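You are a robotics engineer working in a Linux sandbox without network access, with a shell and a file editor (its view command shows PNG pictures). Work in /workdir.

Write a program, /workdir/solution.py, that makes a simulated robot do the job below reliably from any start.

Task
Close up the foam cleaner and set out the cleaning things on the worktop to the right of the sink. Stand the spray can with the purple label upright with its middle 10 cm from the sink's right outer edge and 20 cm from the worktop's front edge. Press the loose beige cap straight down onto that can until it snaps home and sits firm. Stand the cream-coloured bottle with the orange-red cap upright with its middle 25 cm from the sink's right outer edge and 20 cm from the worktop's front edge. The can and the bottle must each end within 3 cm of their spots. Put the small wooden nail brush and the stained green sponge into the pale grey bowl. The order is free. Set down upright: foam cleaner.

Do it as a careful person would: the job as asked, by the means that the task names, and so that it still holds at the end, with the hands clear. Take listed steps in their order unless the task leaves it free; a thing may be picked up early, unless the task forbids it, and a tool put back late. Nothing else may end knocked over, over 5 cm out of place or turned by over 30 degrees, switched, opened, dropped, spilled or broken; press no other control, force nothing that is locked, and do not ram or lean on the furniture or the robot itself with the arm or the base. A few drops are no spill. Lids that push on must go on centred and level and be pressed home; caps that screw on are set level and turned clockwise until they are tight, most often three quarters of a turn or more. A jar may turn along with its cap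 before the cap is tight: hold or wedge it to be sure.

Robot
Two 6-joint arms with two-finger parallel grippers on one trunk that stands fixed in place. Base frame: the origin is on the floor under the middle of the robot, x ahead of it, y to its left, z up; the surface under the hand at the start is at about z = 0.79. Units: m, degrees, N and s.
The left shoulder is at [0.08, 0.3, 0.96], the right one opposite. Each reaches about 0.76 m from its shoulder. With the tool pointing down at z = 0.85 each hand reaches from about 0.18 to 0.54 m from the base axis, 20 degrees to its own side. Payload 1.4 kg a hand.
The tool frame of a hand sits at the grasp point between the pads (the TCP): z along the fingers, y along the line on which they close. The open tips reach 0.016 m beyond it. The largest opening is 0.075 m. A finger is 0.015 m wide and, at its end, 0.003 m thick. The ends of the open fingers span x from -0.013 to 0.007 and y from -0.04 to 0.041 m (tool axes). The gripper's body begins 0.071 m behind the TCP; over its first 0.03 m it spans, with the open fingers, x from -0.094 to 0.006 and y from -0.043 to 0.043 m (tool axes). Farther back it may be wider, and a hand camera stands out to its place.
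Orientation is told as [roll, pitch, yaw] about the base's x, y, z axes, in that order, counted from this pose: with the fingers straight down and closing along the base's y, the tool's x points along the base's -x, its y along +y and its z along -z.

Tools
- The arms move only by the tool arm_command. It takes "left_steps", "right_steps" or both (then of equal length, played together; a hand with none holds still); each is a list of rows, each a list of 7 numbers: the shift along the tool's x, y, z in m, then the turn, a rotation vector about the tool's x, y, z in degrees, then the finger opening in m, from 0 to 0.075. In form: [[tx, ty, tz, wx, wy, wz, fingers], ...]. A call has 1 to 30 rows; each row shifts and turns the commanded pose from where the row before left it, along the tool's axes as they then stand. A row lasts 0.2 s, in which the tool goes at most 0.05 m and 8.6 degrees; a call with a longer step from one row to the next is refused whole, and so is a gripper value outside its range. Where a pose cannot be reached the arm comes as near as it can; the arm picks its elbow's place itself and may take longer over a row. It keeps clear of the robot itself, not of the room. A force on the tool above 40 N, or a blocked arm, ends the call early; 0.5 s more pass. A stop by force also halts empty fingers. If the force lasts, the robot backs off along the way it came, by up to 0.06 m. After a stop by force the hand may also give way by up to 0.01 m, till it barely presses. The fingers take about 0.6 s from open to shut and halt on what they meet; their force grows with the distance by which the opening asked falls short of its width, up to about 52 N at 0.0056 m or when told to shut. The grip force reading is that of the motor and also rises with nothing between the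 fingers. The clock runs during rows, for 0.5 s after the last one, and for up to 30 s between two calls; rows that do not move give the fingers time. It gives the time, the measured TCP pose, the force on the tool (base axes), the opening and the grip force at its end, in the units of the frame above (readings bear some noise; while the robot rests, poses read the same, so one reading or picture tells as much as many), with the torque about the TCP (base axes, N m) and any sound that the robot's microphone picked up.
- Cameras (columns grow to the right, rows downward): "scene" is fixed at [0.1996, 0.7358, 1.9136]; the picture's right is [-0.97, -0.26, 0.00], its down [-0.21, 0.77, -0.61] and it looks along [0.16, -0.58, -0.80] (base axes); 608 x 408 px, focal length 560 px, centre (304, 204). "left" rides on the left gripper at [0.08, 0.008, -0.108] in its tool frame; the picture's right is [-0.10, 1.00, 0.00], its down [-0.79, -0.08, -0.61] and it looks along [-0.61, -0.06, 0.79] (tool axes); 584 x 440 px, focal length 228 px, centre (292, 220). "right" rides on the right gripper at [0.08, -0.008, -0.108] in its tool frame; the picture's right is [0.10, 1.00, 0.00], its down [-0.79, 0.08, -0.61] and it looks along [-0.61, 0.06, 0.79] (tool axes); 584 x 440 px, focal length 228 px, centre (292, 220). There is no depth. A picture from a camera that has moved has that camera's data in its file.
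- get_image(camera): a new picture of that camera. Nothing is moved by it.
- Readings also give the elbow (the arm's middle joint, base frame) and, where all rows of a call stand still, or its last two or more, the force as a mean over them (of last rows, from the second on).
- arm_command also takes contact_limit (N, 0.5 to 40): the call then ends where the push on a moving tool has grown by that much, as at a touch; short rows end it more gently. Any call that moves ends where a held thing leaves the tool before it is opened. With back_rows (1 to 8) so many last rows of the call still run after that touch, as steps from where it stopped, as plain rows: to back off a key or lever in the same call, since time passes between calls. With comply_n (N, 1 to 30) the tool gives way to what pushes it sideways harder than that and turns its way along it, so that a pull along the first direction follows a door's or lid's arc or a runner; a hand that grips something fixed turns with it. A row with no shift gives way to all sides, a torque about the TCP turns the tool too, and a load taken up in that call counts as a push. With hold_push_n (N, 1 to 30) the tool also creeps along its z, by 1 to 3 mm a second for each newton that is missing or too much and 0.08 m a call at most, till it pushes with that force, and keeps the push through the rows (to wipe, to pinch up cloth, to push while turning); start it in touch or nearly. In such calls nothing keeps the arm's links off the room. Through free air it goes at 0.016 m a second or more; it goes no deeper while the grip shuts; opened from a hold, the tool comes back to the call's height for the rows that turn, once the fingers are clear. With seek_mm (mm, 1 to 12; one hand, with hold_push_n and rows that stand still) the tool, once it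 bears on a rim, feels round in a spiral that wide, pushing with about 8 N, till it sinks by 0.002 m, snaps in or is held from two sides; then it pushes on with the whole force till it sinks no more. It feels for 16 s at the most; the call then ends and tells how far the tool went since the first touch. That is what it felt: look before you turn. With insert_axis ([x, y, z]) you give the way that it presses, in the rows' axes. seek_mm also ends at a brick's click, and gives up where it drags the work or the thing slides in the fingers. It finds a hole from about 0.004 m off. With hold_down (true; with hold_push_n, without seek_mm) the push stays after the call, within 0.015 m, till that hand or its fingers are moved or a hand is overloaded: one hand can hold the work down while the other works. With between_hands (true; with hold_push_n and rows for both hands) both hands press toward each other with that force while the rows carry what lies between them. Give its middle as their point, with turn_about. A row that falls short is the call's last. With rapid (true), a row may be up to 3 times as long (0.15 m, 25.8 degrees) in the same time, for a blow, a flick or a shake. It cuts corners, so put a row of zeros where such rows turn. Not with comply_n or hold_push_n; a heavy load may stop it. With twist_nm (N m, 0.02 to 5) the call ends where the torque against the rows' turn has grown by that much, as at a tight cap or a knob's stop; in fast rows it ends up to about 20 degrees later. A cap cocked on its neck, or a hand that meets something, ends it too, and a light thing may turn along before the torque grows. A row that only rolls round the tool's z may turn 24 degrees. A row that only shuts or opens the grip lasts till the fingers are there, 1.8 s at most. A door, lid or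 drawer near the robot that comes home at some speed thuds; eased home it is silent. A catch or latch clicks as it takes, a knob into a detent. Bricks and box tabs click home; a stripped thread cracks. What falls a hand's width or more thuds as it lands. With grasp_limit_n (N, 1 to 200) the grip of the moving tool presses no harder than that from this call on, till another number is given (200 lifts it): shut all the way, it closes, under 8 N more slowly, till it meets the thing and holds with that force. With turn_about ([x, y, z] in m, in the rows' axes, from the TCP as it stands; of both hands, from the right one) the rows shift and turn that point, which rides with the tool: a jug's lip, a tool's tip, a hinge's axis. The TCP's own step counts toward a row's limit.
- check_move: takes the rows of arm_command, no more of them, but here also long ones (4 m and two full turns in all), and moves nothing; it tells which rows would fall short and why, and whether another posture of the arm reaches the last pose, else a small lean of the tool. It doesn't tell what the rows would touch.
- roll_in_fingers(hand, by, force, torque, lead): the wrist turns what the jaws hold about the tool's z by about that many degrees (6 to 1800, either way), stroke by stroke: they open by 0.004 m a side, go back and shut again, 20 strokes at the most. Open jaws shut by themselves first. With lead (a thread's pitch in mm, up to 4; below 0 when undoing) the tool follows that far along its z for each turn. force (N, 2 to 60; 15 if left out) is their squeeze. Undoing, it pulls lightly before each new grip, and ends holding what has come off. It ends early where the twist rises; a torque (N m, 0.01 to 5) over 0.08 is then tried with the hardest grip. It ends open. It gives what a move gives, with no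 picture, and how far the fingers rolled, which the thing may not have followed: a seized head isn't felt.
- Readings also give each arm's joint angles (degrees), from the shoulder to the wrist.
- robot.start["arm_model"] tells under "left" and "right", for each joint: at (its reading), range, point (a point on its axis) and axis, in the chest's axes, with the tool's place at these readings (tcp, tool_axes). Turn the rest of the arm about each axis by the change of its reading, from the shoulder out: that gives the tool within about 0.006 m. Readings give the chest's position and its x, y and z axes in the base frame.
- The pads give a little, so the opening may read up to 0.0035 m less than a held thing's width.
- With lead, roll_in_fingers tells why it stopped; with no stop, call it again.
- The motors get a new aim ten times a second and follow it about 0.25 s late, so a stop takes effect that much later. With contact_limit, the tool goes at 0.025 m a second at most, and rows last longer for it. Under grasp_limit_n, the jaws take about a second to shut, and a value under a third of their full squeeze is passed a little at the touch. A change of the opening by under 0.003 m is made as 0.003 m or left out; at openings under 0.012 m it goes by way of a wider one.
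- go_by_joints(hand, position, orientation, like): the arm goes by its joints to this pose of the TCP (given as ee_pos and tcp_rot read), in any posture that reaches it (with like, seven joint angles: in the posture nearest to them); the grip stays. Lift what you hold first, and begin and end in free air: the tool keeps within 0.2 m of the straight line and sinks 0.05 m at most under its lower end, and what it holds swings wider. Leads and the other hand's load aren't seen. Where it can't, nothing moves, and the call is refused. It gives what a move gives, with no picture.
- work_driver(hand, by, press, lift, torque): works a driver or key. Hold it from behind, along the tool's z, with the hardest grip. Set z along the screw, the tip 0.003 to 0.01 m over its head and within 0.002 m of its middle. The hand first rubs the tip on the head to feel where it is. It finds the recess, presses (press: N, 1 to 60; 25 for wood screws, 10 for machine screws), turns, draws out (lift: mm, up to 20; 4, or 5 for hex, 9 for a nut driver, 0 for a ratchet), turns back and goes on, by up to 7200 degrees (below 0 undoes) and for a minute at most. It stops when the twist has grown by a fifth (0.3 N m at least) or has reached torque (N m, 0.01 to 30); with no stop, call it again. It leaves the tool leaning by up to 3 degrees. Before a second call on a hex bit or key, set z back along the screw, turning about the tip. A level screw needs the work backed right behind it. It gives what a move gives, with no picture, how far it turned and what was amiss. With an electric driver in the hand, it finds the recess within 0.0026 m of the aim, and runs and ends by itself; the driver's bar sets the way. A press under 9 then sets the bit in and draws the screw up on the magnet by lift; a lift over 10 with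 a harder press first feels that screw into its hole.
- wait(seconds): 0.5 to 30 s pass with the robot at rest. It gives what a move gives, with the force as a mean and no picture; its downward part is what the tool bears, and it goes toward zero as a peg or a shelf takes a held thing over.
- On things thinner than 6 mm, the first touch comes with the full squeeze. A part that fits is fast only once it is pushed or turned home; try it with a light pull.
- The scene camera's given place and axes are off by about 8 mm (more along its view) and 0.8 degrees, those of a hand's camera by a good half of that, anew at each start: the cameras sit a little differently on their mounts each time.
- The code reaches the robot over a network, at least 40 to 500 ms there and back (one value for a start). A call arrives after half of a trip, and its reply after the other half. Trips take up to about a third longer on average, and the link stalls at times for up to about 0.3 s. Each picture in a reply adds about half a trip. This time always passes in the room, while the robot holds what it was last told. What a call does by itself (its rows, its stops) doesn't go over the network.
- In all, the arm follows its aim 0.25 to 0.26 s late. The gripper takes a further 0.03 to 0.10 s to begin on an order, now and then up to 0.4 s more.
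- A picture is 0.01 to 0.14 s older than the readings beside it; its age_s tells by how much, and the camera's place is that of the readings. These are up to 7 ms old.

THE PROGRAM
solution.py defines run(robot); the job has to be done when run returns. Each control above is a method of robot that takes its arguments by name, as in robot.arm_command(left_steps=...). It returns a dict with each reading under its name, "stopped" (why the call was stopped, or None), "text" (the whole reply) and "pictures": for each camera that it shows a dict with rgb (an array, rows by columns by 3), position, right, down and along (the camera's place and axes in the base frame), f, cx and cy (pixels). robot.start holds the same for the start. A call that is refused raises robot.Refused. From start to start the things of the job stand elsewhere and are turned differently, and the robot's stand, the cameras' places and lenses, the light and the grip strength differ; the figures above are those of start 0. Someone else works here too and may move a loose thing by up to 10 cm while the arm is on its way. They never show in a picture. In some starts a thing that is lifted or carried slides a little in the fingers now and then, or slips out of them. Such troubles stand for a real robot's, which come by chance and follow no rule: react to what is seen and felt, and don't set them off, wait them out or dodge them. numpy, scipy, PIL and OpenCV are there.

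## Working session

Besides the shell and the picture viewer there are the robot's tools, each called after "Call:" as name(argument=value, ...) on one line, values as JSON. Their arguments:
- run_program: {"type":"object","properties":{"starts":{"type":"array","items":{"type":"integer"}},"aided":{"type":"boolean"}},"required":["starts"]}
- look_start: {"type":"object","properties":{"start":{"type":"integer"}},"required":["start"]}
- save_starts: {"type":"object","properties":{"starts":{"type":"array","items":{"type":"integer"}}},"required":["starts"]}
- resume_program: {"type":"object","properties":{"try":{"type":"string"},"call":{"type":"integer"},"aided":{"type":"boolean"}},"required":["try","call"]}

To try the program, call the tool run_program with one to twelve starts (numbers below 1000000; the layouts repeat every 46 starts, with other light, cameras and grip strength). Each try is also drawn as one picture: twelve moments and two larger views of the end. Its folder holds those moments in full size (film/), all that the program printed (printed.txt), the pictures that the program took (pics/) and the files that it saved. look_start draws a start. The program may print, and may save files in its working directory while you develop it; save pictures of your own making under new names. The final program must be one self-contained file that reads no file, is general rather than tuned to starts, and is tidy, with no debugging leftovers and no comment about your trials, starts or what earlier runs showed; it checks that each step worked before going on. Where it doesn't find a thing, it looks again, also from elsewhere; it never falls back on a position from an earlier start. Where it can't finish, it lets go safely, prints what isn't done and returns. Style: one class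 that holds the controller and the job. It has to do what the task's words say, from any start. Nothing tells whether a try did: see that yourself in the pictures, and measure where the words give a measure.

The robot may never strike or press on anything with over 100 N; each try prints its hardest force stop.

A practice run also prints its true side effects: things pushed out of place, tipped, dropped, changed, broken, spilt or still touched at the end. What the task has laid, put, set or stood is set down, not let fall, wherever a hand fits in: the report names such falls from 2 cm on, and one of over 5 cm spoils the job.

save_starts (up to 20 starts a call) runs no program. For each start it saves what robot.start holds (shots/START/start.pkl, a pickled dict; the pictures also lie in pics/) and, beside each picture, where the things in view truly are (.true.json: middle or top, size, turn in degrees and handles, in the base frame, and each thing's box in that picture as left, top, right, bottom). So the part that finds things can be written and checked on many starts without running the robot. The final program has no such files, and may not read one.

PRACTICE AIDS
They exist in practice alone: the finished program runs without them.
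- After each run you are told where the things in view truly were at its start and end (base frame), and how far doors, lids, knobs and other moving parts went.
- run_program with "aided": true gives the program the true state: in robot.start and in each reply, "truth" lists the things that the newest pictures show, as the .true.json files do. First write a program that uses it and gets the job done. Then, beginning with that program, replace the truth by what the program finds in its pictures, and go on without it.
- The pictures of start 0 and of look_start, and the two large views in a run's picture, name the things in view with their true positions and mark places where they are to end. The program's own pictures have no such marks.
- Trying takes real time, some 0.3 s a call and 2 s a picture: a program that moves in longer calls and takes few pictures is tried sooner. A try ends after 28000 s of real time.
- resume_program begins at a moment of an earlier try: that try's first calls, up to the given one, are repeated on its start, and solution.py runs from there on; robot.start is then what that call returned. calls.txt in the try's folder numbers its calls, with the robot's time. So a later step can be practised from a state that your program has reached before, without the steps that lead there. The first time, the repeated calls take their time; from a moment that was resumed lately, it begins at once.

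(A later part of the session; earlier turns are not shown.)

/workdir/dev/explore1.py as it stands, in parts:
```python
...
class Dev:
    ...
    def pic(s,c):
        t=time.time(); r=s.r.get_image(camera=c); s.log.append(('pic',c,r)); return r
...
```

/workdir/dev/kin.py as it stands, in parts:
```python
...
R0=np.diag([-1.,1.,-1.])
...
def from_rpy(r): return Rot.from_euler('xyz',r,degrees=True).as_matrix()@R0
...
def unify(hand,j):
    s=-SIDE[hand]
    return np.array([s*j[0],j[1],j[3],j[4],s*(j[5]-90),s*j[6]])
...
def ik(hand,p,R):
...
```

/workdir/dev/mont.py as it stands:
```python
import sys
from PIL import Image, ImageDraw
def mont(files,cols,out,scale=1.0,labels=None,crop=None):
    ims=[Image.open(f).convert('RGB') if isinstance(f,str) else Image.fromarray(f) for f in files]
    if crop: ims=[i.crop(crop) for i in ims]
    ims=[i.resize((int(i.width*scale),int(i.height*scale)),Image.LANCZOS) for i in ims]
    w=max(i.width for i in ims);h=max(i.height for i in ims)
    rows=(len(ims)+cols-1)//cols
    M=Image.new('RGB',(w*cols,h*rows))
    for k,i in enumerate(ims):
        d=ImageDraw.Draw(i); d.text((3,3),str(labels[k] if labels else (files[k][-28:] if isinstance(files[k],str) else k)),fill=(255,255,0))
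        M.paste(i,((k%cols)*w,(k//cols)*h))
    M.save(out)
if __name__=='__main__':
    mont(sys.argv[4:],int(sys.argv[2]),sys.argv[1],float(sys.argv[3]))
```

Call:
run_program(starts=[0])

```text
start 0: the program ran to its end; ended at 39 s after 36 calls; force stops 0; side effects: none; picture: runs/004_start0/film.png
truly, at the start (base frame, m): foam cleaner can middle [0.565, -0.026, 0.865], turned -12.0 degrees; sink-side worktop top [0.44, -0.11, 0.79], turned -90.0 degrees; cream cleaner bottle middle [0.737, -0.011, 0.911], turned -98.0 degrees; nail brush middle [0.341, -0.374, 0.807], turned -62.0 degrees; cleaning bowl middle [0.608, -0.337, 0.824], turned -2.0 degrees; old scouring sponge middle [0.35, -0.2, 0.808]; used sediment cartridge middle [0.456, 0.3, 0.729], turned -89.0 degrees; used granular carbon cartridge middle [0.488, 0.245, 0.726], turned -90.0 degrees; used sediment cartridge middle [0.464, 0.157, 0.727], turned -90.0 degrees; used carbon block cartridge middle [0.527, 0.185, 0.725], turned -80.0 degrees; dish cloth middle [0.598, 0.411, 0.745], its own corners [[0.54, 0.448, 0.755], [0.653, 0.445, 0.754], [0.654, 0.4, 0.657], [0.542, 0.392, 0.657]], 25% lying open; foam can cap middle [0.35, -0.03, 0.813], turned -90.0 degrees; chopstick middle [0.65, -0.125, 0.905], turned -90.0 degrees; chopstick middle [0.664, -0.126, 0.905], turned -90.0 degrees; mixer lever middle [0.716, 0.362, 0.876], turned to 0.0 degrees (shut 0.0, open 28.0); chopstick middle [0.678, -0.127, 0.904], turned -90.0 degrees
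truly, at the end (base frame, m): foam cleaner can middle [0.565, -0.026, 0.865], turned -12.0 degrees; cream cleaner bottle middle [0.737, -0.011, 0.911], turned -98.0 degrees; nail brush middle [0.341, -0.374, 0.807], turned -62.0 degrees; cleaning bowl middle [0.608, -0.337, 0.824], turned -2.0 degrees; old scouring sponge middle [0.35, -0.2, 0.808]; used sediment cartridge middle [0.456, 0.3, 0.729], turned -89.0 degrees; foam can button middle [0.565, -0.026, 0.951], slid to -0.0 (shut 0.0, open 0.003); chopstick middle [0.65, -0.125, 0.905], turned -90.0 degrees; mixer spout middle [0.714, 0.449, 1.089], turned to 0.0 degrees (shut 0.0, open 80.0); used granular carbon cartridge middle [0.488, 0.245, 0.726], turned -90.0 degrees; chopstick middle [0.664, -0.126, 0.905], turned -90.0 degrees; used sediment cartridge middle [0.464, 0.157, 0.727], turned -90.0 degrees; chopstick middle [0.678, -0.127, 0.904], turned -90.0 degrees; chopstick middle [0.691, -0.127, 0.904], turned -90.0 degrees; used carbon block cartridge middle [0.527, 0.185, 0.725], turned -80.0 degrees; mixer lever middle [0.716, 0.362, 0.876], turned to 0.0 degrees (shut 0.0, open 28.0)
truly, parts that move: mixer lever turns from 0 (shut) to 28 (open) degrees: 0 at the start, 0 to 0 on the way, 0 at the end; foam can button slides from 0 (shut) to 3 (open) mm: -0 at the start, -0 to -0 on the way, -0 at the end; mixer spout turns from 0 (shut) to 80 (open) degrees: 0 at the start, 0 to 0 on the way, 0 at the end; mixer heat knob turns from 0 (shut) to 96 (open) degrees: -0 at the start, -0 to -0 on the way, -0 at the end
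ngles: [-0.1, -0.8, 0.0, 100.7, 62.2, 90.2, 0.1]
right_elbow: [0.076, -0.3001, 1.2239]
left joints allow a turn about the tool's z of: [120.0, -120.0]
right joints allow a turn about the tool's z of: [120.0, -120.0]
chest position: [-0.0002, -0.0, 0.9599]
chest axes: [[1.0, 0.0, 0.0], [0.0, 1.0, 0.0], [0.0, 0.0, 1.0]]
dict_keys(['stopped', 'text', 'clock', 'left_ee_pos', 'left_tcp_rot', 'left_wrist_force', 'left_wrist_torque', 'left_grip_width', 'left_gripper_force', 'left_joint angles', 'left_elbow', 'right_ee_pos', 'right_tcp_rot', 'right_wrist_force', 'right_wrist_torque', 'right_grip_width', 'right_gripper_force', 'right_joint angles', 'right_elbow', "left joints allow a turn about the tool's z of", "right joints allow a turn about the tool's z of", 'chest position', 'chest axes', 'pictures'])
taken
dict_keys(['stopped', 'text', 'taken', 'pictures'])
move 1.32 4.7 None []
   left err mm [-3.6 -0.9 -6.5] deg [-0.2  1.5 -0. ] [-2.4, -0.5, -4.8]
   right err mm [-1.2 -1.2 -3.6] deg [-0.2  1.4 -0.2] [-1.1, 0.8, -2.4]
move 1.53 8.5 None []
   left err mm [3.8 0.  2.4] deg [-0.1 -0.8 -0.1] [0.9, -1.2, 2.5]
   right err mm [ 2.3 -1.   3.2] deg [-0.1 -0.5 -0.2] [0.4, 2.6, 2.4]
move 1.59 12.0 None []
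   left err mm [ 0.1  1.8 -2.1] deg [0.1 0.3 1. ] [-2.3, 3.1, -4.6]
   right err mm [-3.3 -2.7 -3.1] deg [-0.5  0.3 -0.6] [-3.0, -3.7, -4.5]
move 1.46 15.2 None []
   left err mm [2.5 0.4 5.1] deg [-0.7  0.   0.5] [-0.3, 1.5, 2.6]
   right err mm [-1.6 -1.9  4.1] deg [ 0.5  0.  -0.2] [0.4, -1.0, 3.3]
move 1.99 19.0 None []
   left err mm [-3.9 -2.1 -0.3] deg [ 0.4  0.3 -0.9] [-3.6, 1.5, -3.7]
   right err mm [-2.2  0.5 -0.8] deg [-0.2  0.5  0.7] [0.2, 0.8, 1.1]
move 1.55 22.8 None []
   left err mm [ 1.3 -0.9 -3.7] deg [ 0.4  0.7 -0.1] [4.1, -0.7, 4.0]
   right err mm [ 0.8  1.  -2.2] deg [-0.4  0.6  0.4] [2.9, 0.0, 2.5]
move 1.5 26.1 None []
   left err mm [-1.1  0.   2.6] deg [-0.2 -0.3  0.1] [-6.9, 0.4, -7.7]
   right err mm [0.  0.4 0.8] deg [ 0.1 -0.6 -0.1] [0.8, 1.2, -0.6]
move 2.41 30.7 None []
   left err mm [ 1.8 -2.3  3.7] deg [-0.  -0.3 -0.2] [-2.6, -1.2, -2.5]
   right err mm [-1.3  4.8  4. ] deg [ 0.2 -0.3  0.3] [0.1, 0.2, 2.2]
move 1.66 34.7 None []
   left err mm [-0.2  3.2 -0.5] deg [-0.2  0.4  0.5] [1.6, 0.7, 2.5]
   right err mm [ 0.1 -1.5  0.5] deg [-0.   0.7 -0.3] [3.5, -0.6, 2.9]
move 1.48 37.9 None []
   left err mm [-1.2  1.7 -3.4] deg [-0.2 -0.1 -0.3] [-2.1, 1.8, -4.6]
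   right err mm [ 0.8 -1.4 -0.3] deg [-0.1 -0.3  0.2] [-3.3, -1.3, -5.9]
```

```bash
cd /workdir; ls runs/004_start0 runs/004_start0/pics | tr '\n' ' '; head -c 1500 runs/004_start0/printed.txt; python3 dev/mont.py /tmp/m1.png 3 1 $(ls runs/004_start0/pics/*right.png | sed -n '3,11p')
```

```text
runs/004_start0: calls.txt film film.png log.pkl pics printed.txt solution.py  runs/004_start0/pics: 000_left.json 000_left.png 000_right.json 000_right.png 000_scene.json 000_scene.png 002_left.json 002_left.png 003_right.json 003_right.png 005_left.json 005_left.png 007_right.json 007_right.png 008_scene.json 008_scene.png 010_left.json 010_left.png 011_right.json 011_right.png 014_left.json 014_left.png 015_right.json 015_right.png 017_left.json 017_left.png 018_right.json 018_right.png 021_left.json 021_left.png 022_right.json 022_right.png 023_scene.json 023_scene.png 025_left.json 025_left.png 026_right.json 026_right.png 029_left.json 029_left.png 030_right.json 030_right.png 032_left.json 032_left.png 034_right.json 034_right.png 035_scene.json 035_scene.png 037_left.json 037_left.png 038_right.json 038_right.png 041_left.json 041_left.png 042_right.json 042_right.png move 1.21 1.7 None []
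   left err mm [ 1.  -1.3 -0.8] deg [ 0.2  0.1 -0. ] [4.9, 0.7, 3.1]
   right err mm [ 0.  -0.7 -1.7] deg [-0.1  0.2 -0.1] [3.8, -0.2, 1.2]
clock: 1.7
left_ee_pos: [0.361, 0.2987, 0.9992]
left_tcp_rot: [0.2, -17.9, -0.1]
left_wrist_force: [4.9, 0.7, 3.1]
left_wrist_torque: [-0.02, 0.05, -0.02]
left_grip_width: 0.0752
left_gripper_force: 0.1
left_joint angles: [0.4, -0.6, 0.0, 100.4, 62.3, 90.3, 0.2]
left_elbow: [0.077, 0.3, 1.2239]
right_ee_pos: [0.36, -0.3007, 0.9983]
right_tcp_rot: [-0.1, -17.8, -0.1]
right_wrist_force: [3.8, -0.2, 1.2]
right_wrist_torque: [-0.06, -0.03, 0.02]
right_grip_width: 0.0752
right_gripper_force: 0.0
right_joint angles: [-0.1, -0.8, 0.0, 100.7, 62.2, 90.2, 0.1]
right_elbow: [0.076, -0.3001, 1.2239]
left joints allow a turn about the tool's z of: [120.0, -120.0]
right joints allow a turn about the tool's z of: [120.0, -120.0]
chest position: [-0.0002, -0.0, 0.9599]
chest axes: [[1.0, 0.0, 0.0], [0.0, 1.0, 0.0], [0.0, 0.0, 1.0]]
dict_keys(['stopped', 'text', 'clock', 'left_ee_pos', 'left_tcp_rot', 'left_wrist_force', 'left_wrist_torque', 'left_grip_width', 'left_gripper_force', 'left_joint angles', 'left_elbow', 'right_ee_pos', 'right_tcp_rot', 'right_wrist_force', 'right_wrist_torque', 'right_grip_width', 'right_gripper_force', 'right_joint angles', 'right_elbow', "left joints allow a turn about the tool's z of", "right joints allow a turn about the tool's z of", 'chest position', 'chest axes', 'pictures'])
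taken
dict_keys(['st
```

View /tmp/m1.png

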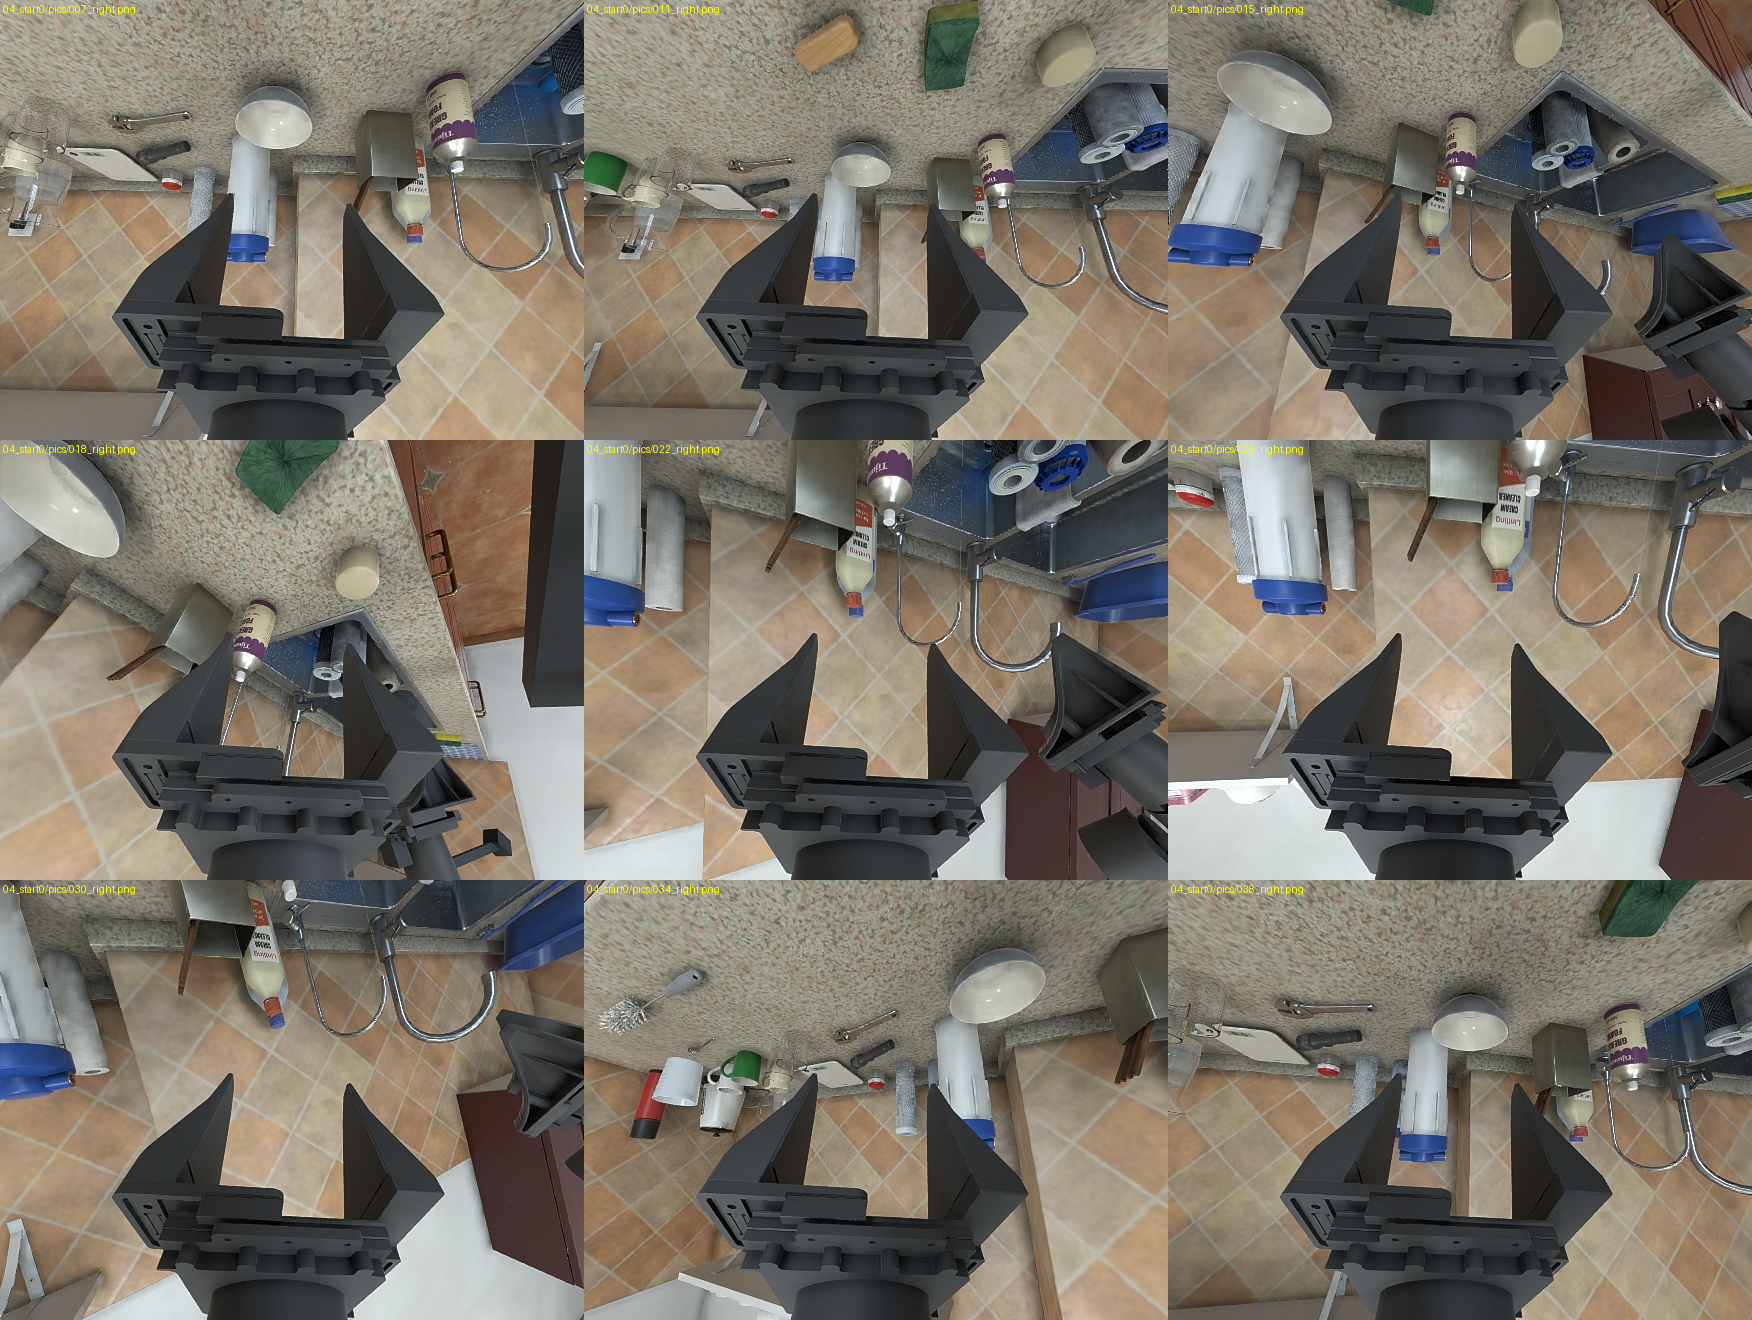

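```bash
cd /workdir; cat > dev/vis.py <<'E'
import numpy as np, cv2, pickle, sys
sys.path.insert(0,'/workdir/dev')
from kin import *
np.set_printoptions(precision=4,suppress=True,linewidth=200)
class View:
    def __init__(s,name,pic,reading):
        s.name=name; s.rgb=np.ascontiguousarray(pic['rgb']); s.f=pic['f']; s.c=np.array([pic['cx'],pic['cy']])
        U,_,V=np.linalg.svd(np.c_[pic['right'],pic['down'],pic['along']]); s.R0=U@V; s.p0=np.array(pic['position'],float)
        s.R=s.R0.copy(); s.p=s.p0.copy()
        if name!='scene':
            s.q=unify(name,reading[name+'_joint angles']); s.tp=np.array(reading[name+'_ee_pos']); s.tR=from_rpy(reading[name+'_tcp_rot']); s.force=reading[name+'_wrist_force']
    def project(s,X):
        Y=(X-s.p)@s.R; return Y[...,:2]/Y[...,2:]*s.f+s.c-0.5, Y[...,2]
    def rays(s,uv):
        uv=np.asarray(uv,float); d=np.concatenate([(uv+0.5-s.c)/s.f,np.ones(uv.shape[:-1]+(1,))],-1); return d@s.R.T
    def ortho(s,O,U,V,nu,nv,img=None):
        g=np.mgrid[0:nv,0:nu]; X=O+g[1][...,None]*U+g[0][...,None]*V
        uv,z=s.project(X); uv[z<0.02]=-99
        return cv2.remap(s.rgb if img is None else img,uv[...,0].astype('f4'),uv[...,1].astype('f4'),cv2.INTER_LINEAR)
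def load(path):
    log=pickle.load(open(path,'rb')); views=[]; last=None
    for kind,a,r in log:
        if 'clock' in r and 'left_ee_pos' in r: last=r
        for c,p in r.get('pictures',{}).items(): views.append(View(c,p,last))
    return views
E
python3 - <<'E'
import sys; sys.path.insert(0,'dev')
from vis import *
from mont import mont
V=load('runs/004_start0/log.pkl')
for i,v in enumerate(V): print(i,v.name,v.p,end=' ; ')
r=0.0015
ims=[]
for i in [0,1,4,6,9,11,13,10]:
    im=V[i].ortho(np.array([0.85,0.25,0.79]),np.array([0,-r,0]),np.array([-r,0,0]),600,440)
    for (x,y) in [(0.35,-0.03),(0.565,-0.026),(0.341,-0.374),(0.35,-0.2),(0.608,-0.337)]:
        cv2.circle(im,(int((0.25-y)/r),int((0.85-x)/r)),3,(255,0,0),-1)
    cv2.line(im,(0,int((0.85-0.27)/r)),(600,int((0.85-0.27)/r)),(0,255,0)); cv2.line(im,(int((0.25-0.06)/r),0),(int((0.25-0.06)/r),440),(0,255,0))
    ims.append(im)
mont(ims,3,'/tmp/m1.png',1)
E
```

```text
0 scene [0.1996 0.7358 1.9136] ; 1 right [ 0.318  -0.3103  0.9921] ; 2 left [0.3186 0.3072 0.9912] ; 3 left [0.2519 0.3058 1.0767] ; 4 right [ 0.2515 -0.3088  1.0765] ; 5 left [0.2272 0.306  1.128 ] ; 6 right [ 0.2298 -0.3093  1.131 ] ; 7 scene [0.1996 0.7358 1.9136] ; 8 left [0.1285 0.3076 1.1492] ; 9 right [ 0.1277 -0.3094  1.1513] ; 10 left [0.2208 0.2159 1.1408] ; 11 right [ 0.2181 -0.2187  1.1404] ; 12 left [0.2557 0.2365 1.1021] ; 13 right [ 0.2527 -0.2399  1.1015] ; 14 left [0.2991 0.183  1.1537] ; 15 right [ 0.3014 -0.1849  1.1537] ; 16 scene [0.1996 0.7358 1.9136] ; 17 left [0.2908 0.1382 1.0907] ; 18 right [ 0.2911 -0.1401  1.0923] ; 19 left [0.3284 0.2091 1.1998] ; 20 right [ 0.3302 -0.2098  1.1975] ; 21 left [0.2322 0.4017 1.1447] ; 22 right [ 0.2303 -0.4001  1.1461] ; 23 scene [0.1996 0.7358 1.9136] ; 24 left [0.2228 0.4314 1.0808] ;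 25 right [ 0.2236 -0.4321  1.0833] ; 26 left [0.2285 0.308  1.1269] ; 27 right [ 0.231  -0.3107  1.1307] ; 
```

View /tmp/m1.png

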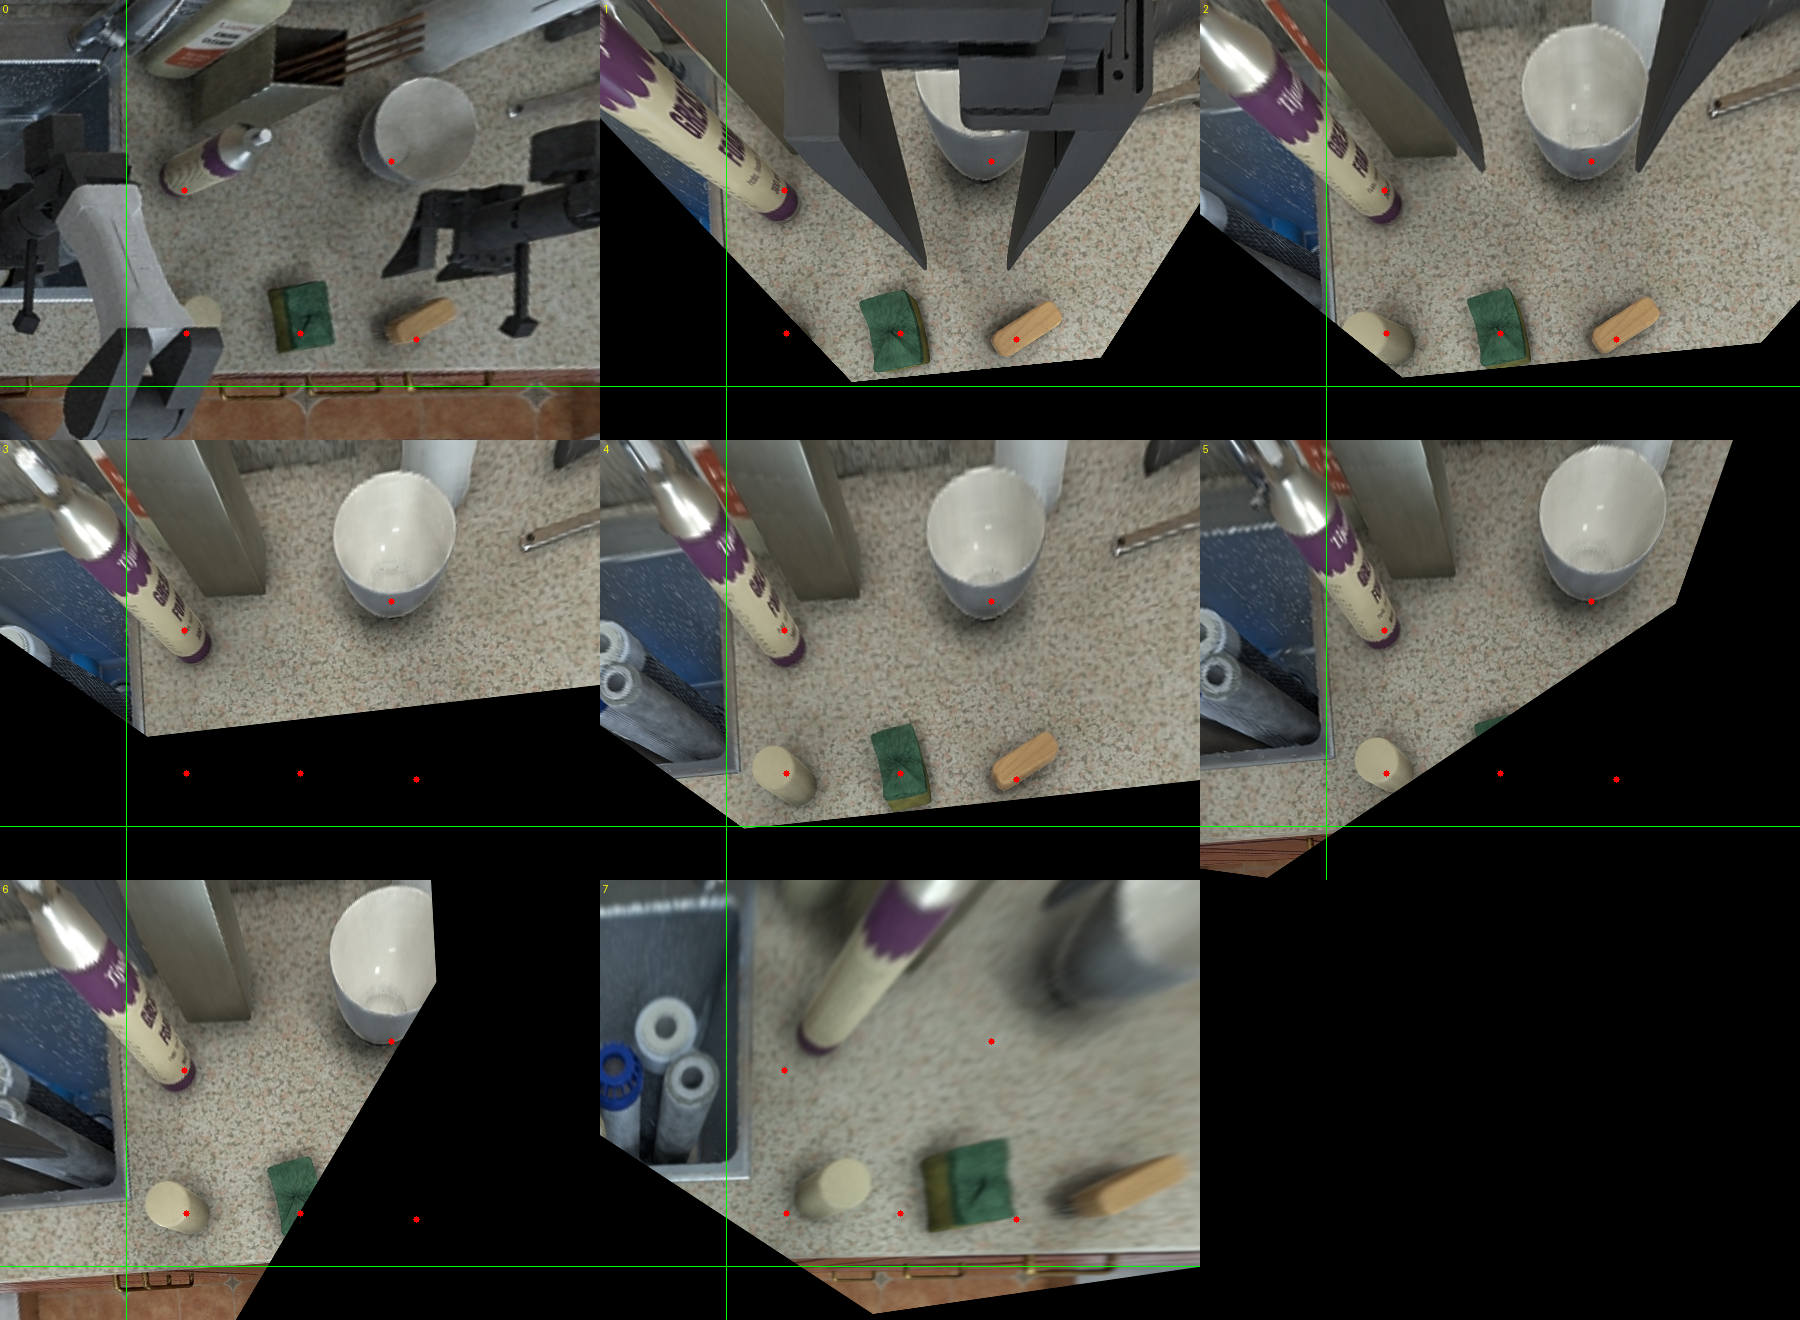

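```bash
cd /workdir; cat > dev/ba.py <<'E'
from vis import *
TOP=0.79
def gripper_mask(v):
    m=np.full(v.rgb.shape[:2],255,np.uint8)
    if v.name=='scene': return m
    g=cv2.GaussianBlur(v.rgb,(0,0),1.0).astype(int)
    poly=np.array([[225,178],[245,178],[245,295],[335,300],[335,190],[360,190],[470,300],[470,330],[410,390],[400,440],[170,440],[140,390],[95,320],[110,280]])
    if v.name=='left': poly=np.c_[584-poly[:,0],poly[:,1]]
    cv2.fillPoly(m,[poly.astype(np.int32)],0); return m
class Plane:
    def __init__(s,O,U,V,nu,nv,res):
        s.O,s.U,s.V,s.nu,s.nv,s.res=np.array(O,float),np.array(U,float),np.array(V,float),nu,nv,res
        s.N=np.cross(s.U,s.V)
    def world(s,ij): return s.O+ij[...,:1]*s.U*s.res+ij[...,1:]*s.V*s.res
    def hit(s,p,d): return p+d*(((s.O-p)@s.N)/(d@s.N))[...,None]
def flat(v,pl,coarse):
    if not hasattr(v,'grey'):
        v.grey=cv2.cvtColor(v.rgb,cv2.COLOR_RGB2GRAY).astype('f4'); v.mask=gripper_mask(v)
    g=np.mgrid[0:pl.nv,0:pl.nu]; X=pl.world(np.stack([g[1],g[0]],-1).astype('f4'))
    uv,z=v.project(X); uv[z<0.03]=-99; uv=uv.astype('f4')
    im=cv2.remap(v.grey,uv[...,0],uv[...,1],cv2.INTER_CUBIC,borderMode=cv2.BORDER_REPLICATE); ok=cv2.remap(v.mask,uv[...,0],uv[...,1],cv2.INTER_NEAREST)>0
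    d=np.linalg.norm(X-v.p,axis=-1); foot=z*z/v.f/abs((v.p-pl.O)@pl.N)
    ok&=foot<coarse
    im=np.log(im.clip(0)+8); im=cv2.GaussianBlur(im,(0,0),1.0); im=im-cv2.GaussianBlur(im,(0,0),5); im=im/np.sqrt(cv2.GaussianBlur(im*im,(0,0),8)+0.004**2)
    return im,ok
sift=cv2.SIFT_create(nfeatures=4000,contrastThreshold=0.02)
def feats(im,ok):
    u=np.clip(im*45+128,0,255).astype('u1'); k=sift.detect(u,cv2.erode(ok.astype('u1'),np.ones((7,7))))
    seen={}
    for a in k: a.angle=0; seen[a.pt]=a
    k,d=sift.compute(u,list(seen.values()))
    return np.array([a.pt for a in k]).reshape(-1,2),d
def coarse_match(fa,fb,gate):
    (pa,da),(pb,db)=fa,fb
    if len(pa)<20 or len(pb)<20: return None
    D=(da*da).sum(1)[:,None]+(db*db).sum(1)[None]-2*da@db.T
    D[(np.abs(pa[:,None,0]-pb[None,:,0])>gate)|(np.abs(pa[:,None,1]-pb[None,:,1])>gate)]=1e9
    j=D.argmin(1); i=np.arange(len(pa)); d1=D[i,j].copy(); mutual=D.argmin(0)[j]==i; D[i,j]=1e9; ok=mutual&(d1<0.72*D.min(1))&(d1<1e8)
    if ok.sum()<12: return None
    a,b=pa[ok],pb[j[ok]]; H,inl=cv2.findHomography(a,b,cv2.RANSAC,2.5)
    if H is None or inl.sum()<14: return None
    inl=inl.ravel()>0; return a[inl],b[inl]
def fine_match(A,B,step=14,half=10,search=5,thr=0.6):
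    (ia,oa),(ib,ob)=A,B; w=half+search
    ok=cv2.erode((oa&ob).astype('u1'),np.ones((2*half+1,2*half+1)),borderValue=0); ok[:w]=0; ok[-w:]=0; ok[:,:w]=0; ok[:,-w:]=0
    ys,xs=np.nonzero(ok[::step,::step]); a=[];b=[]
    for y,x in zip(ys*step,xs*step):
        c=cv2.matchTemplate(ib[y-w:y+w+1,x-w:x+w+1],ia[y-half:y+half+1,x-half:x+half+1],cv2.TM_CCOEFF_NORMED)
        _,m,_,(u,v)=cv2.minMaxLoc(c)
        if m<thr or not(0<u<2*search and 0<v<2*search): continue
        gx,gy=(c[v,u+1]-c[v,u-1])/2,(c[v+1,u]-c[v-1,u])/2
        hx,hy,hxy=2*m-c[v,u+1]-c[v,u-1],2*m-c[v+1,u]-c[v-1,u],-(c[v+1,u+1]+c[v-1,u-1]-c[v+1,u-1]-c[v-1,u+1])/4
        det=hx*hy-hxy*hxy
        if det<=0 or det/(hx+hy)<0.02: continue
        a.append((x,y)); b.append((x+u-search+(hy*gx-hxy*gy)/det,y+v-search+(hx*gy-hxy*gx)/det))
    return (np.array(a,float),np.array(b,float)) if len(a)>=6 else None
def transfer(A,B,pl,a,xa=None,xb=None,dn=0):
    pa,Ra,pb,Rb=A.p,A.R,B.p,B.R
    if xa is not None: pa=pa+xa[:3]; Ra=cv2.Rodrigues(xa[3:])[0]@Ra
    if xb is not None: pb=pb+xb[:3]; Rb=cv2.Rodrigues(xb[3:])[0]@Rb
    d=np.c_[(a+0.5-A.c)/A.f,np.ones(len(a))]@Ra.T
    X=pa+d*(((pl.O-pa)@pl.N+dn)/(d@pl.N))[:,None]; Y=(X-pb)@Rb
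    return Y[:,:2]/Y[:,2:]*B.f+B.c-0.5
def solve(V,links,planes,iters=10,scale=1.0,sp=0.008,sr=4):
    n=len(V); 
    for it in range(iters):
        H=np.zeros((6*n+1,6*n+1)); g=np.zeros(6*n+1); allr=[]
        for i,j,k,a,b in links:
            A,B,pl=V[i],V[j],planes[k]; t=transfer(A,B,pl,a); J=np.zeros((len(a),2,13))
            for m in range(6):
                e=np.zeros(6); e[m]=1e-6
                J[:,:,m]=(transfer(A,B,pl,a,xa=e)-t)/1e-6; J[:,:,6+m]=(transfer(A,B,pl,a,xb=e)-t)/1e-6
            if k: J[:,:,12]=(transfer(A,B,pl,a,dn=1e-6)-t)/1e-6
            G=np.stack([transfer(A,B,pl,a+[1,0])-t,transfer(A,B,pl,a+[0,1])-t],-1)
            W=np.linalg.inv(np.linalg.cholesky(np.eye(2)+G@G.transpose(0,2,1)))/0.25
            r=(W@(t-b)[...,None])[...,0]; J=W@J; e=np.linalg.norm(r,axis=1); allr.append(e)
            c=scale*max(1.5,100*0.4**it); w=1/(1+(e/c)**2)
            J=(J*np.sqrt(w)[:,None,None]).reshape(-1,13); r=(r*np.sqrt(w)[:,None]).ravel()
            ix=np.r_[6*i:6*i+6,6*j:6*j+6,6*n]; H[np.ix_(ix,ix)]+=J.T@J; g[ix]+=J.T@r
        for i,v in enumerate(V):
            s=np.r_[[sp]*3,[np.radians(sr if v.name!='scene' else 0.6)]*3]
            r=np.r_[v.p-v.p0,Rot.from_matrix(v.R@v.R0.T).as_rotvec()]
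            H[6*i:6*i+6,6*i:6*i+6]+=np.diag(1/s**2); g[6*i:6*i+6]+=r/s**2
        H[-1,-1]+=1/0.05**2
        x=-np.linalg.solve(H,g)
        for i,v in enumerate(V): v.p=v.p+x[6*i:6*i+3]; v.R=Rot.from_rotvec(x[6*i+3:6*i+6]).as_matrix()@v.R
        if len(planes)>1: planes[1].O=planes[1].O+planes[1].N*x[-1]
    return allr,np.linalg.inv(H)
def run_ba(V,wallx=0.84,y0=0.06,verbose=True):
    planes=[Plane([0.85,0.5,TOP],[0,-1,0],[-1,0,0],700,330,0.002),Plane([wallx,y0+0.6,1.6],[0,-1,0],[0,0,-1],320,260,0.003)]
    lim=[0.007,0.009]
    for rnd in range(4):
        links=[]
        for k,pl in enumerate(planes):
            F=[flat(v,pl,lim[k]) for v in V]
            if rnd<2: S=[feats(*f) for f in F]
            for i in range(len(V)):
                for j in range(i):
                    if (F[i][1]&F[j][1]).sum()<3000: continue
                    m=coarse_match(S[i],S[j],(0.12 if rnd==0 else 0.05)/pl.res) if rnd<2 else fine_match(F[i],F[j])
                    if m is not None: links.append((i,j,k,V[i].project(pl.world(m[0]))[0],V[j].project(pl.world(m[1]))[0]))
        r,C=solve(V,links,planes,iters=10 if rnd<2 else 8)
        cnt=np.zeros((len(V),2),int)
        for (i,j,k,a,b),e in zip(links,r): cnt[i,k]+=(e<3).sum(); cnt[j,k]+=(e<3).sum()
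        if verbose: print(rnd,len(links),[ (np.median(np.concatenate([e for l,e in zip(links,r) if l[2]==k]+[[0]])),sum(len(e) for l,e in zip(links,r) if l[2]==k)) for k in(0,1)],planes[1].O[0])
    return planes,links,cnt,C
if __name__=='__main__':
    import time; t=time.time()
    V=load(sys.argv[1]); planes,links,cnt,C=run_ba(V); print(time.time()-t)
    for i,v in enumerate(V):
        o='%2d %5s %s dp %s dR %s'%(i,v.name,cnt[i],np.round((v.p-v.p0)*1000,1),np.round(np.degrees(Rot.from_matrix(v.R@v.R0.T).as_rotvec()),2))
        if v.name!='scene':
            tR=v.R@v.R0.T@v.tR; tp=v.p+v.R@v.R0.T@(v.tp-v.p0); q,_=ik(v.name,tp,tR)
            o+=' tcp %s dq %s q %s'%(np.round((tp-v.tp)*1000,1),np.round(q-v.q,2) if q is not None else None,np.round(v.q))
        print(o)
    pickle.dump((V,planes),open('/tmp/ba.pkl','wb'))
E
cd dev; python3 ba.py ../runs/004_start0/log.pkl
```

```text
0 596 [(np.float64(0.7156212615055174), 84447), (np.float64(1.791017981190612), 28813)] 0.8447767496280207
1 616 [(np.float64(0.749847099872125), 95420), (np.float64(1.837720176265469), 32440)] 0.8448156639503815
2 589 [(np.float64(0.2727573936145777), 24088), (np.float64(0.6209706076742264), 7722)] 0.8448429682029255
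3 587 [(np.float64(0.27269405090349264), 24113), (np.float64(0.6177329601218566), 7704)] 0.8448551791596143
85.44491624832153
 0 scene [2970  919] dp [3.6 4.6 7. ] dR [-0.54  0.78 -0.74]
 1 right [1045    0] dp [-7.   3.2  2.5] dR [-0.42 -0.6  -4.36] tcp [-5.4 -3.6  3.3] dq [-0.92 -1.89  1.89 -0.59  0.44  3.54] q [-0. 27. 93. 60.  0. -0.]
 2  left [432   0] dp [ 8.7 -4.7  0.8] dR [-0.26  3.8  -1.19] tcp [ 1.3 -6.8 -4.2] dq [-1.03  4.1  -4.46  4.16  0.3   0.17] q [-0. 27. 93. 60. -0.  0.]
 3  left [1216    5] dp [ 7.3 -4.2 -2. ] dR [ 0.21  4.07 -1.04] tcp [ 1.4 -5.8 -9.6] dq [-1.15  4.01 -2.31  2.37 -0.15 -0.14] q [ -0.  -1. 100.  62.  -0.  -0.]
 4 right [2442  325] dp [-7.8  3.5  1.2] dR [ 0.88 -0.52 -4.31] tcp [-6.7 -3.5  2.3] dq [-1.08 -1.8   1.39  0.02  0.06  3.25] q [ -0.  -1. 101.  62.   0.   0.]
 5  left [1197  417] dp [ 6.5 -4.5 -5.6] dR [ 0.78  4.15 -0.89] tcp [  3.5  -6.  -15. ] dq [-1.6   3.32 -0.6   1.45 -0.97 -0.19] q [ -0. -16.  97.  60.  -0.  -0.]
 6 right [2646  628] dp [-8.6  4.1 -1.1] dR [ 2.34 -0.46 -3.61] tcp [-8.1 -2.7  0.1] dq [-1.22 -2.01  1.61  0.07 -0.39  3.36] q [ -0. -15.  96.  60.   0.  -0.]
 7 scene [3510  902] dp [3.7 4.8 6.7] dR [-0.55  0.78 -0.74]
 8  left [1669  292] dp [ 6.6 -5.6 -5.3] dR [ 0.56  3.93 -1.04] tcp [  3.   -7.3 -13.8] dq [-2.97  2.65  1.03  0.28 -1.43 -1.43] q [  0. -30. 100.  77.   0.   0.]
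 9 right [3160  688] dp [-8.9  3.9 -0.8] dR [ 1.92 -0.67 -3.76] tcp [-8.  -2.7  0.8] dq [-2.04 -1.88  0.78  0.56 -0.6   2.52] q [ -0. -30. 100.  77.  -0.  -0.]
10  left [2061  379] dp [ 9.8 -0.3 -4.4] dR [ 3.09  3.15 -0.76] tcp [  6.3   0.9 -13.7] dq [ 0.2   3.84 -1.49  1.87 -0.47  1.51] q [-29. -10.  90.  65.  -1.  -2.]
11 right [1692  247] dp [-12.4  -1.3  -0.5] dR [ 2.04  0.53 -3.96] tcp [-8.5 -7.4  0.8] dq [-0.95 -2.6   2.01  0.16  0.05  3.62] q [ 29. -10.  91.  65.   1.   2.]
12  left [1060  128] dp [11.  -0.3 -2.8] dR [ 3.03  2.99 -0.9 ] tcp [  6.    2.3 -11.2] dq [ 0.54  4.09 -2.13  2.14 -0.33  1.66] q [-32.  -5.  98.  62.  -2.  20.]
13 right [1652  225] dp [-14.3  -5.8  -0.8] dR [ 1.6   0.19 -4.2 ] tcp [-8.2 -9.7  1.3] dq [-1.27 -2.83  2.25  0.04 -0.09  3.3 ] q [ 33.  -6.  99.  62.   2. -20.]
14  left [1638  676] dp [ 9.5 -1.1 -7.3] dR [ 3.36  3.15 -0.94] tcp [  7.9  -2.4 -17.5] dq [-0.13  4.29 -2.8   2.82 -0.37  1.71] q [-28.  -2.  80.  50.  -2.  -1.]
15 right [156 707] dp [-12.9   0.6  -2. ] dR [ 2.94  1.1  -2.8 ] tcp [-9.9 -4.9 -1.1] dq [-0.53 -2.72  3.03 -0.57 -0.18  3.89] q [27. -2. 80. 50.  1.  1.]
16 scene [2594  906] dp [3.5 4.8 7. ] dR [-0.54  0.77 -0.74]
17  left [219 731] dp [12.1  3.9 -9. ] dR [ 4.26  3.37 -0.43] tcp [ 13.2   1.4 -18.3] dq [ 1.33  4.64 -2.74  2.11  0.75  2.48] q [-36. -10. 104.  26. -28. -14.]
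18 right [ 48 860] dp [-8.7  2.4 -3.6] dR [ 3.91  0.07 -2.23] tcp [-7.9 -4.4 -2.5] dq [-0.19 -2.46  2.79 -0.43  0.18  4.31] q [ 36. -10. 104.  26.  28.  14.]
19  left [584 693] dp [ 8.7 -3.8 -7.4] dR [ 2.23  3.34 -0.68] tcp [  7.9  -5.1 -16.7] dq [-0.96  4.51 -3.99  3.57 -1.02  0.97] q [-13.   7.  59.  60.  18.  -7.]
20 right [107 943] dp [-12.1   1.2   0.6] dR [ 2.63  1.67 -2.77] tcp [-9.3 -4.8 -0.3] dq [-0.87 -2.67  3.47 -0.8  -0.24  3.63] q [ 14.   7.  60.  59. -17.   7.]
21  left [102 273] dp [ 6.3 -8.5 -6.1] dR [-1.8   3.78 -1.08] tcp [  4.1 -12.2 -15.3] dq [-2.48  2.36 -0.11  1.94 -0.87 -1.21] q [27. -6. 86. 65.  2.  2.]
22 right [1877  248] dp [-3.5  6.4 -0.4] dR [ 1.81 -1.31 -3.61] tcp [-5.6  0.4  0.8] dq [-1.   -1.39  1.18 -0.27 -0.34  3.37] q [-27.  -6.  86.  65.  -2.  -2.]
23 scene [4014  907] dp [3.4 4.9 7. ] dR [-0.54  0.77 -0.74]
24  left [924 305] dp [  7.6 -11.3  -7.1] dR [-1.34  3.34 -0.61] tcp [  5.2 -13.4 -13.8] dq [-3.33  2.28  0.17  0.24 -1.64 -2.35] q [ 28. -13. 105.  55.  23.  30.]
25 right [2551  639] dp [-10.1   3.   -0.5] dR [ 2.02  0.24 -3.56] tcp [-8.6 -3.8 -0.1] dq [-1.93 -1.07  0.8   0.47 -0.49  2.5 ] q [-27. -13. 105.  55. -22. -30.]
26  left [1108  412] dp [ 6.6 -3.9 -5.6] dR [ 0.68  4.14 -0.79] tcp [  4.   -5.3 -15. ] dq [-1.53  3.52 -0.84  1.46 -1.07 -0.15] q [  1. -17.  98.  58.   1.   1.]
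27 right [2470  663] dp [-8.7  3.7 -1.2] dR [ 2.48 -0.49 -3.57] tcp [-8.1 -3.1  0.2] dq [-1.35 -2.12  1.68 -0.03 -0.4   3.27] q [ -0. -16.  97.  59.  -0.  -0.]
```

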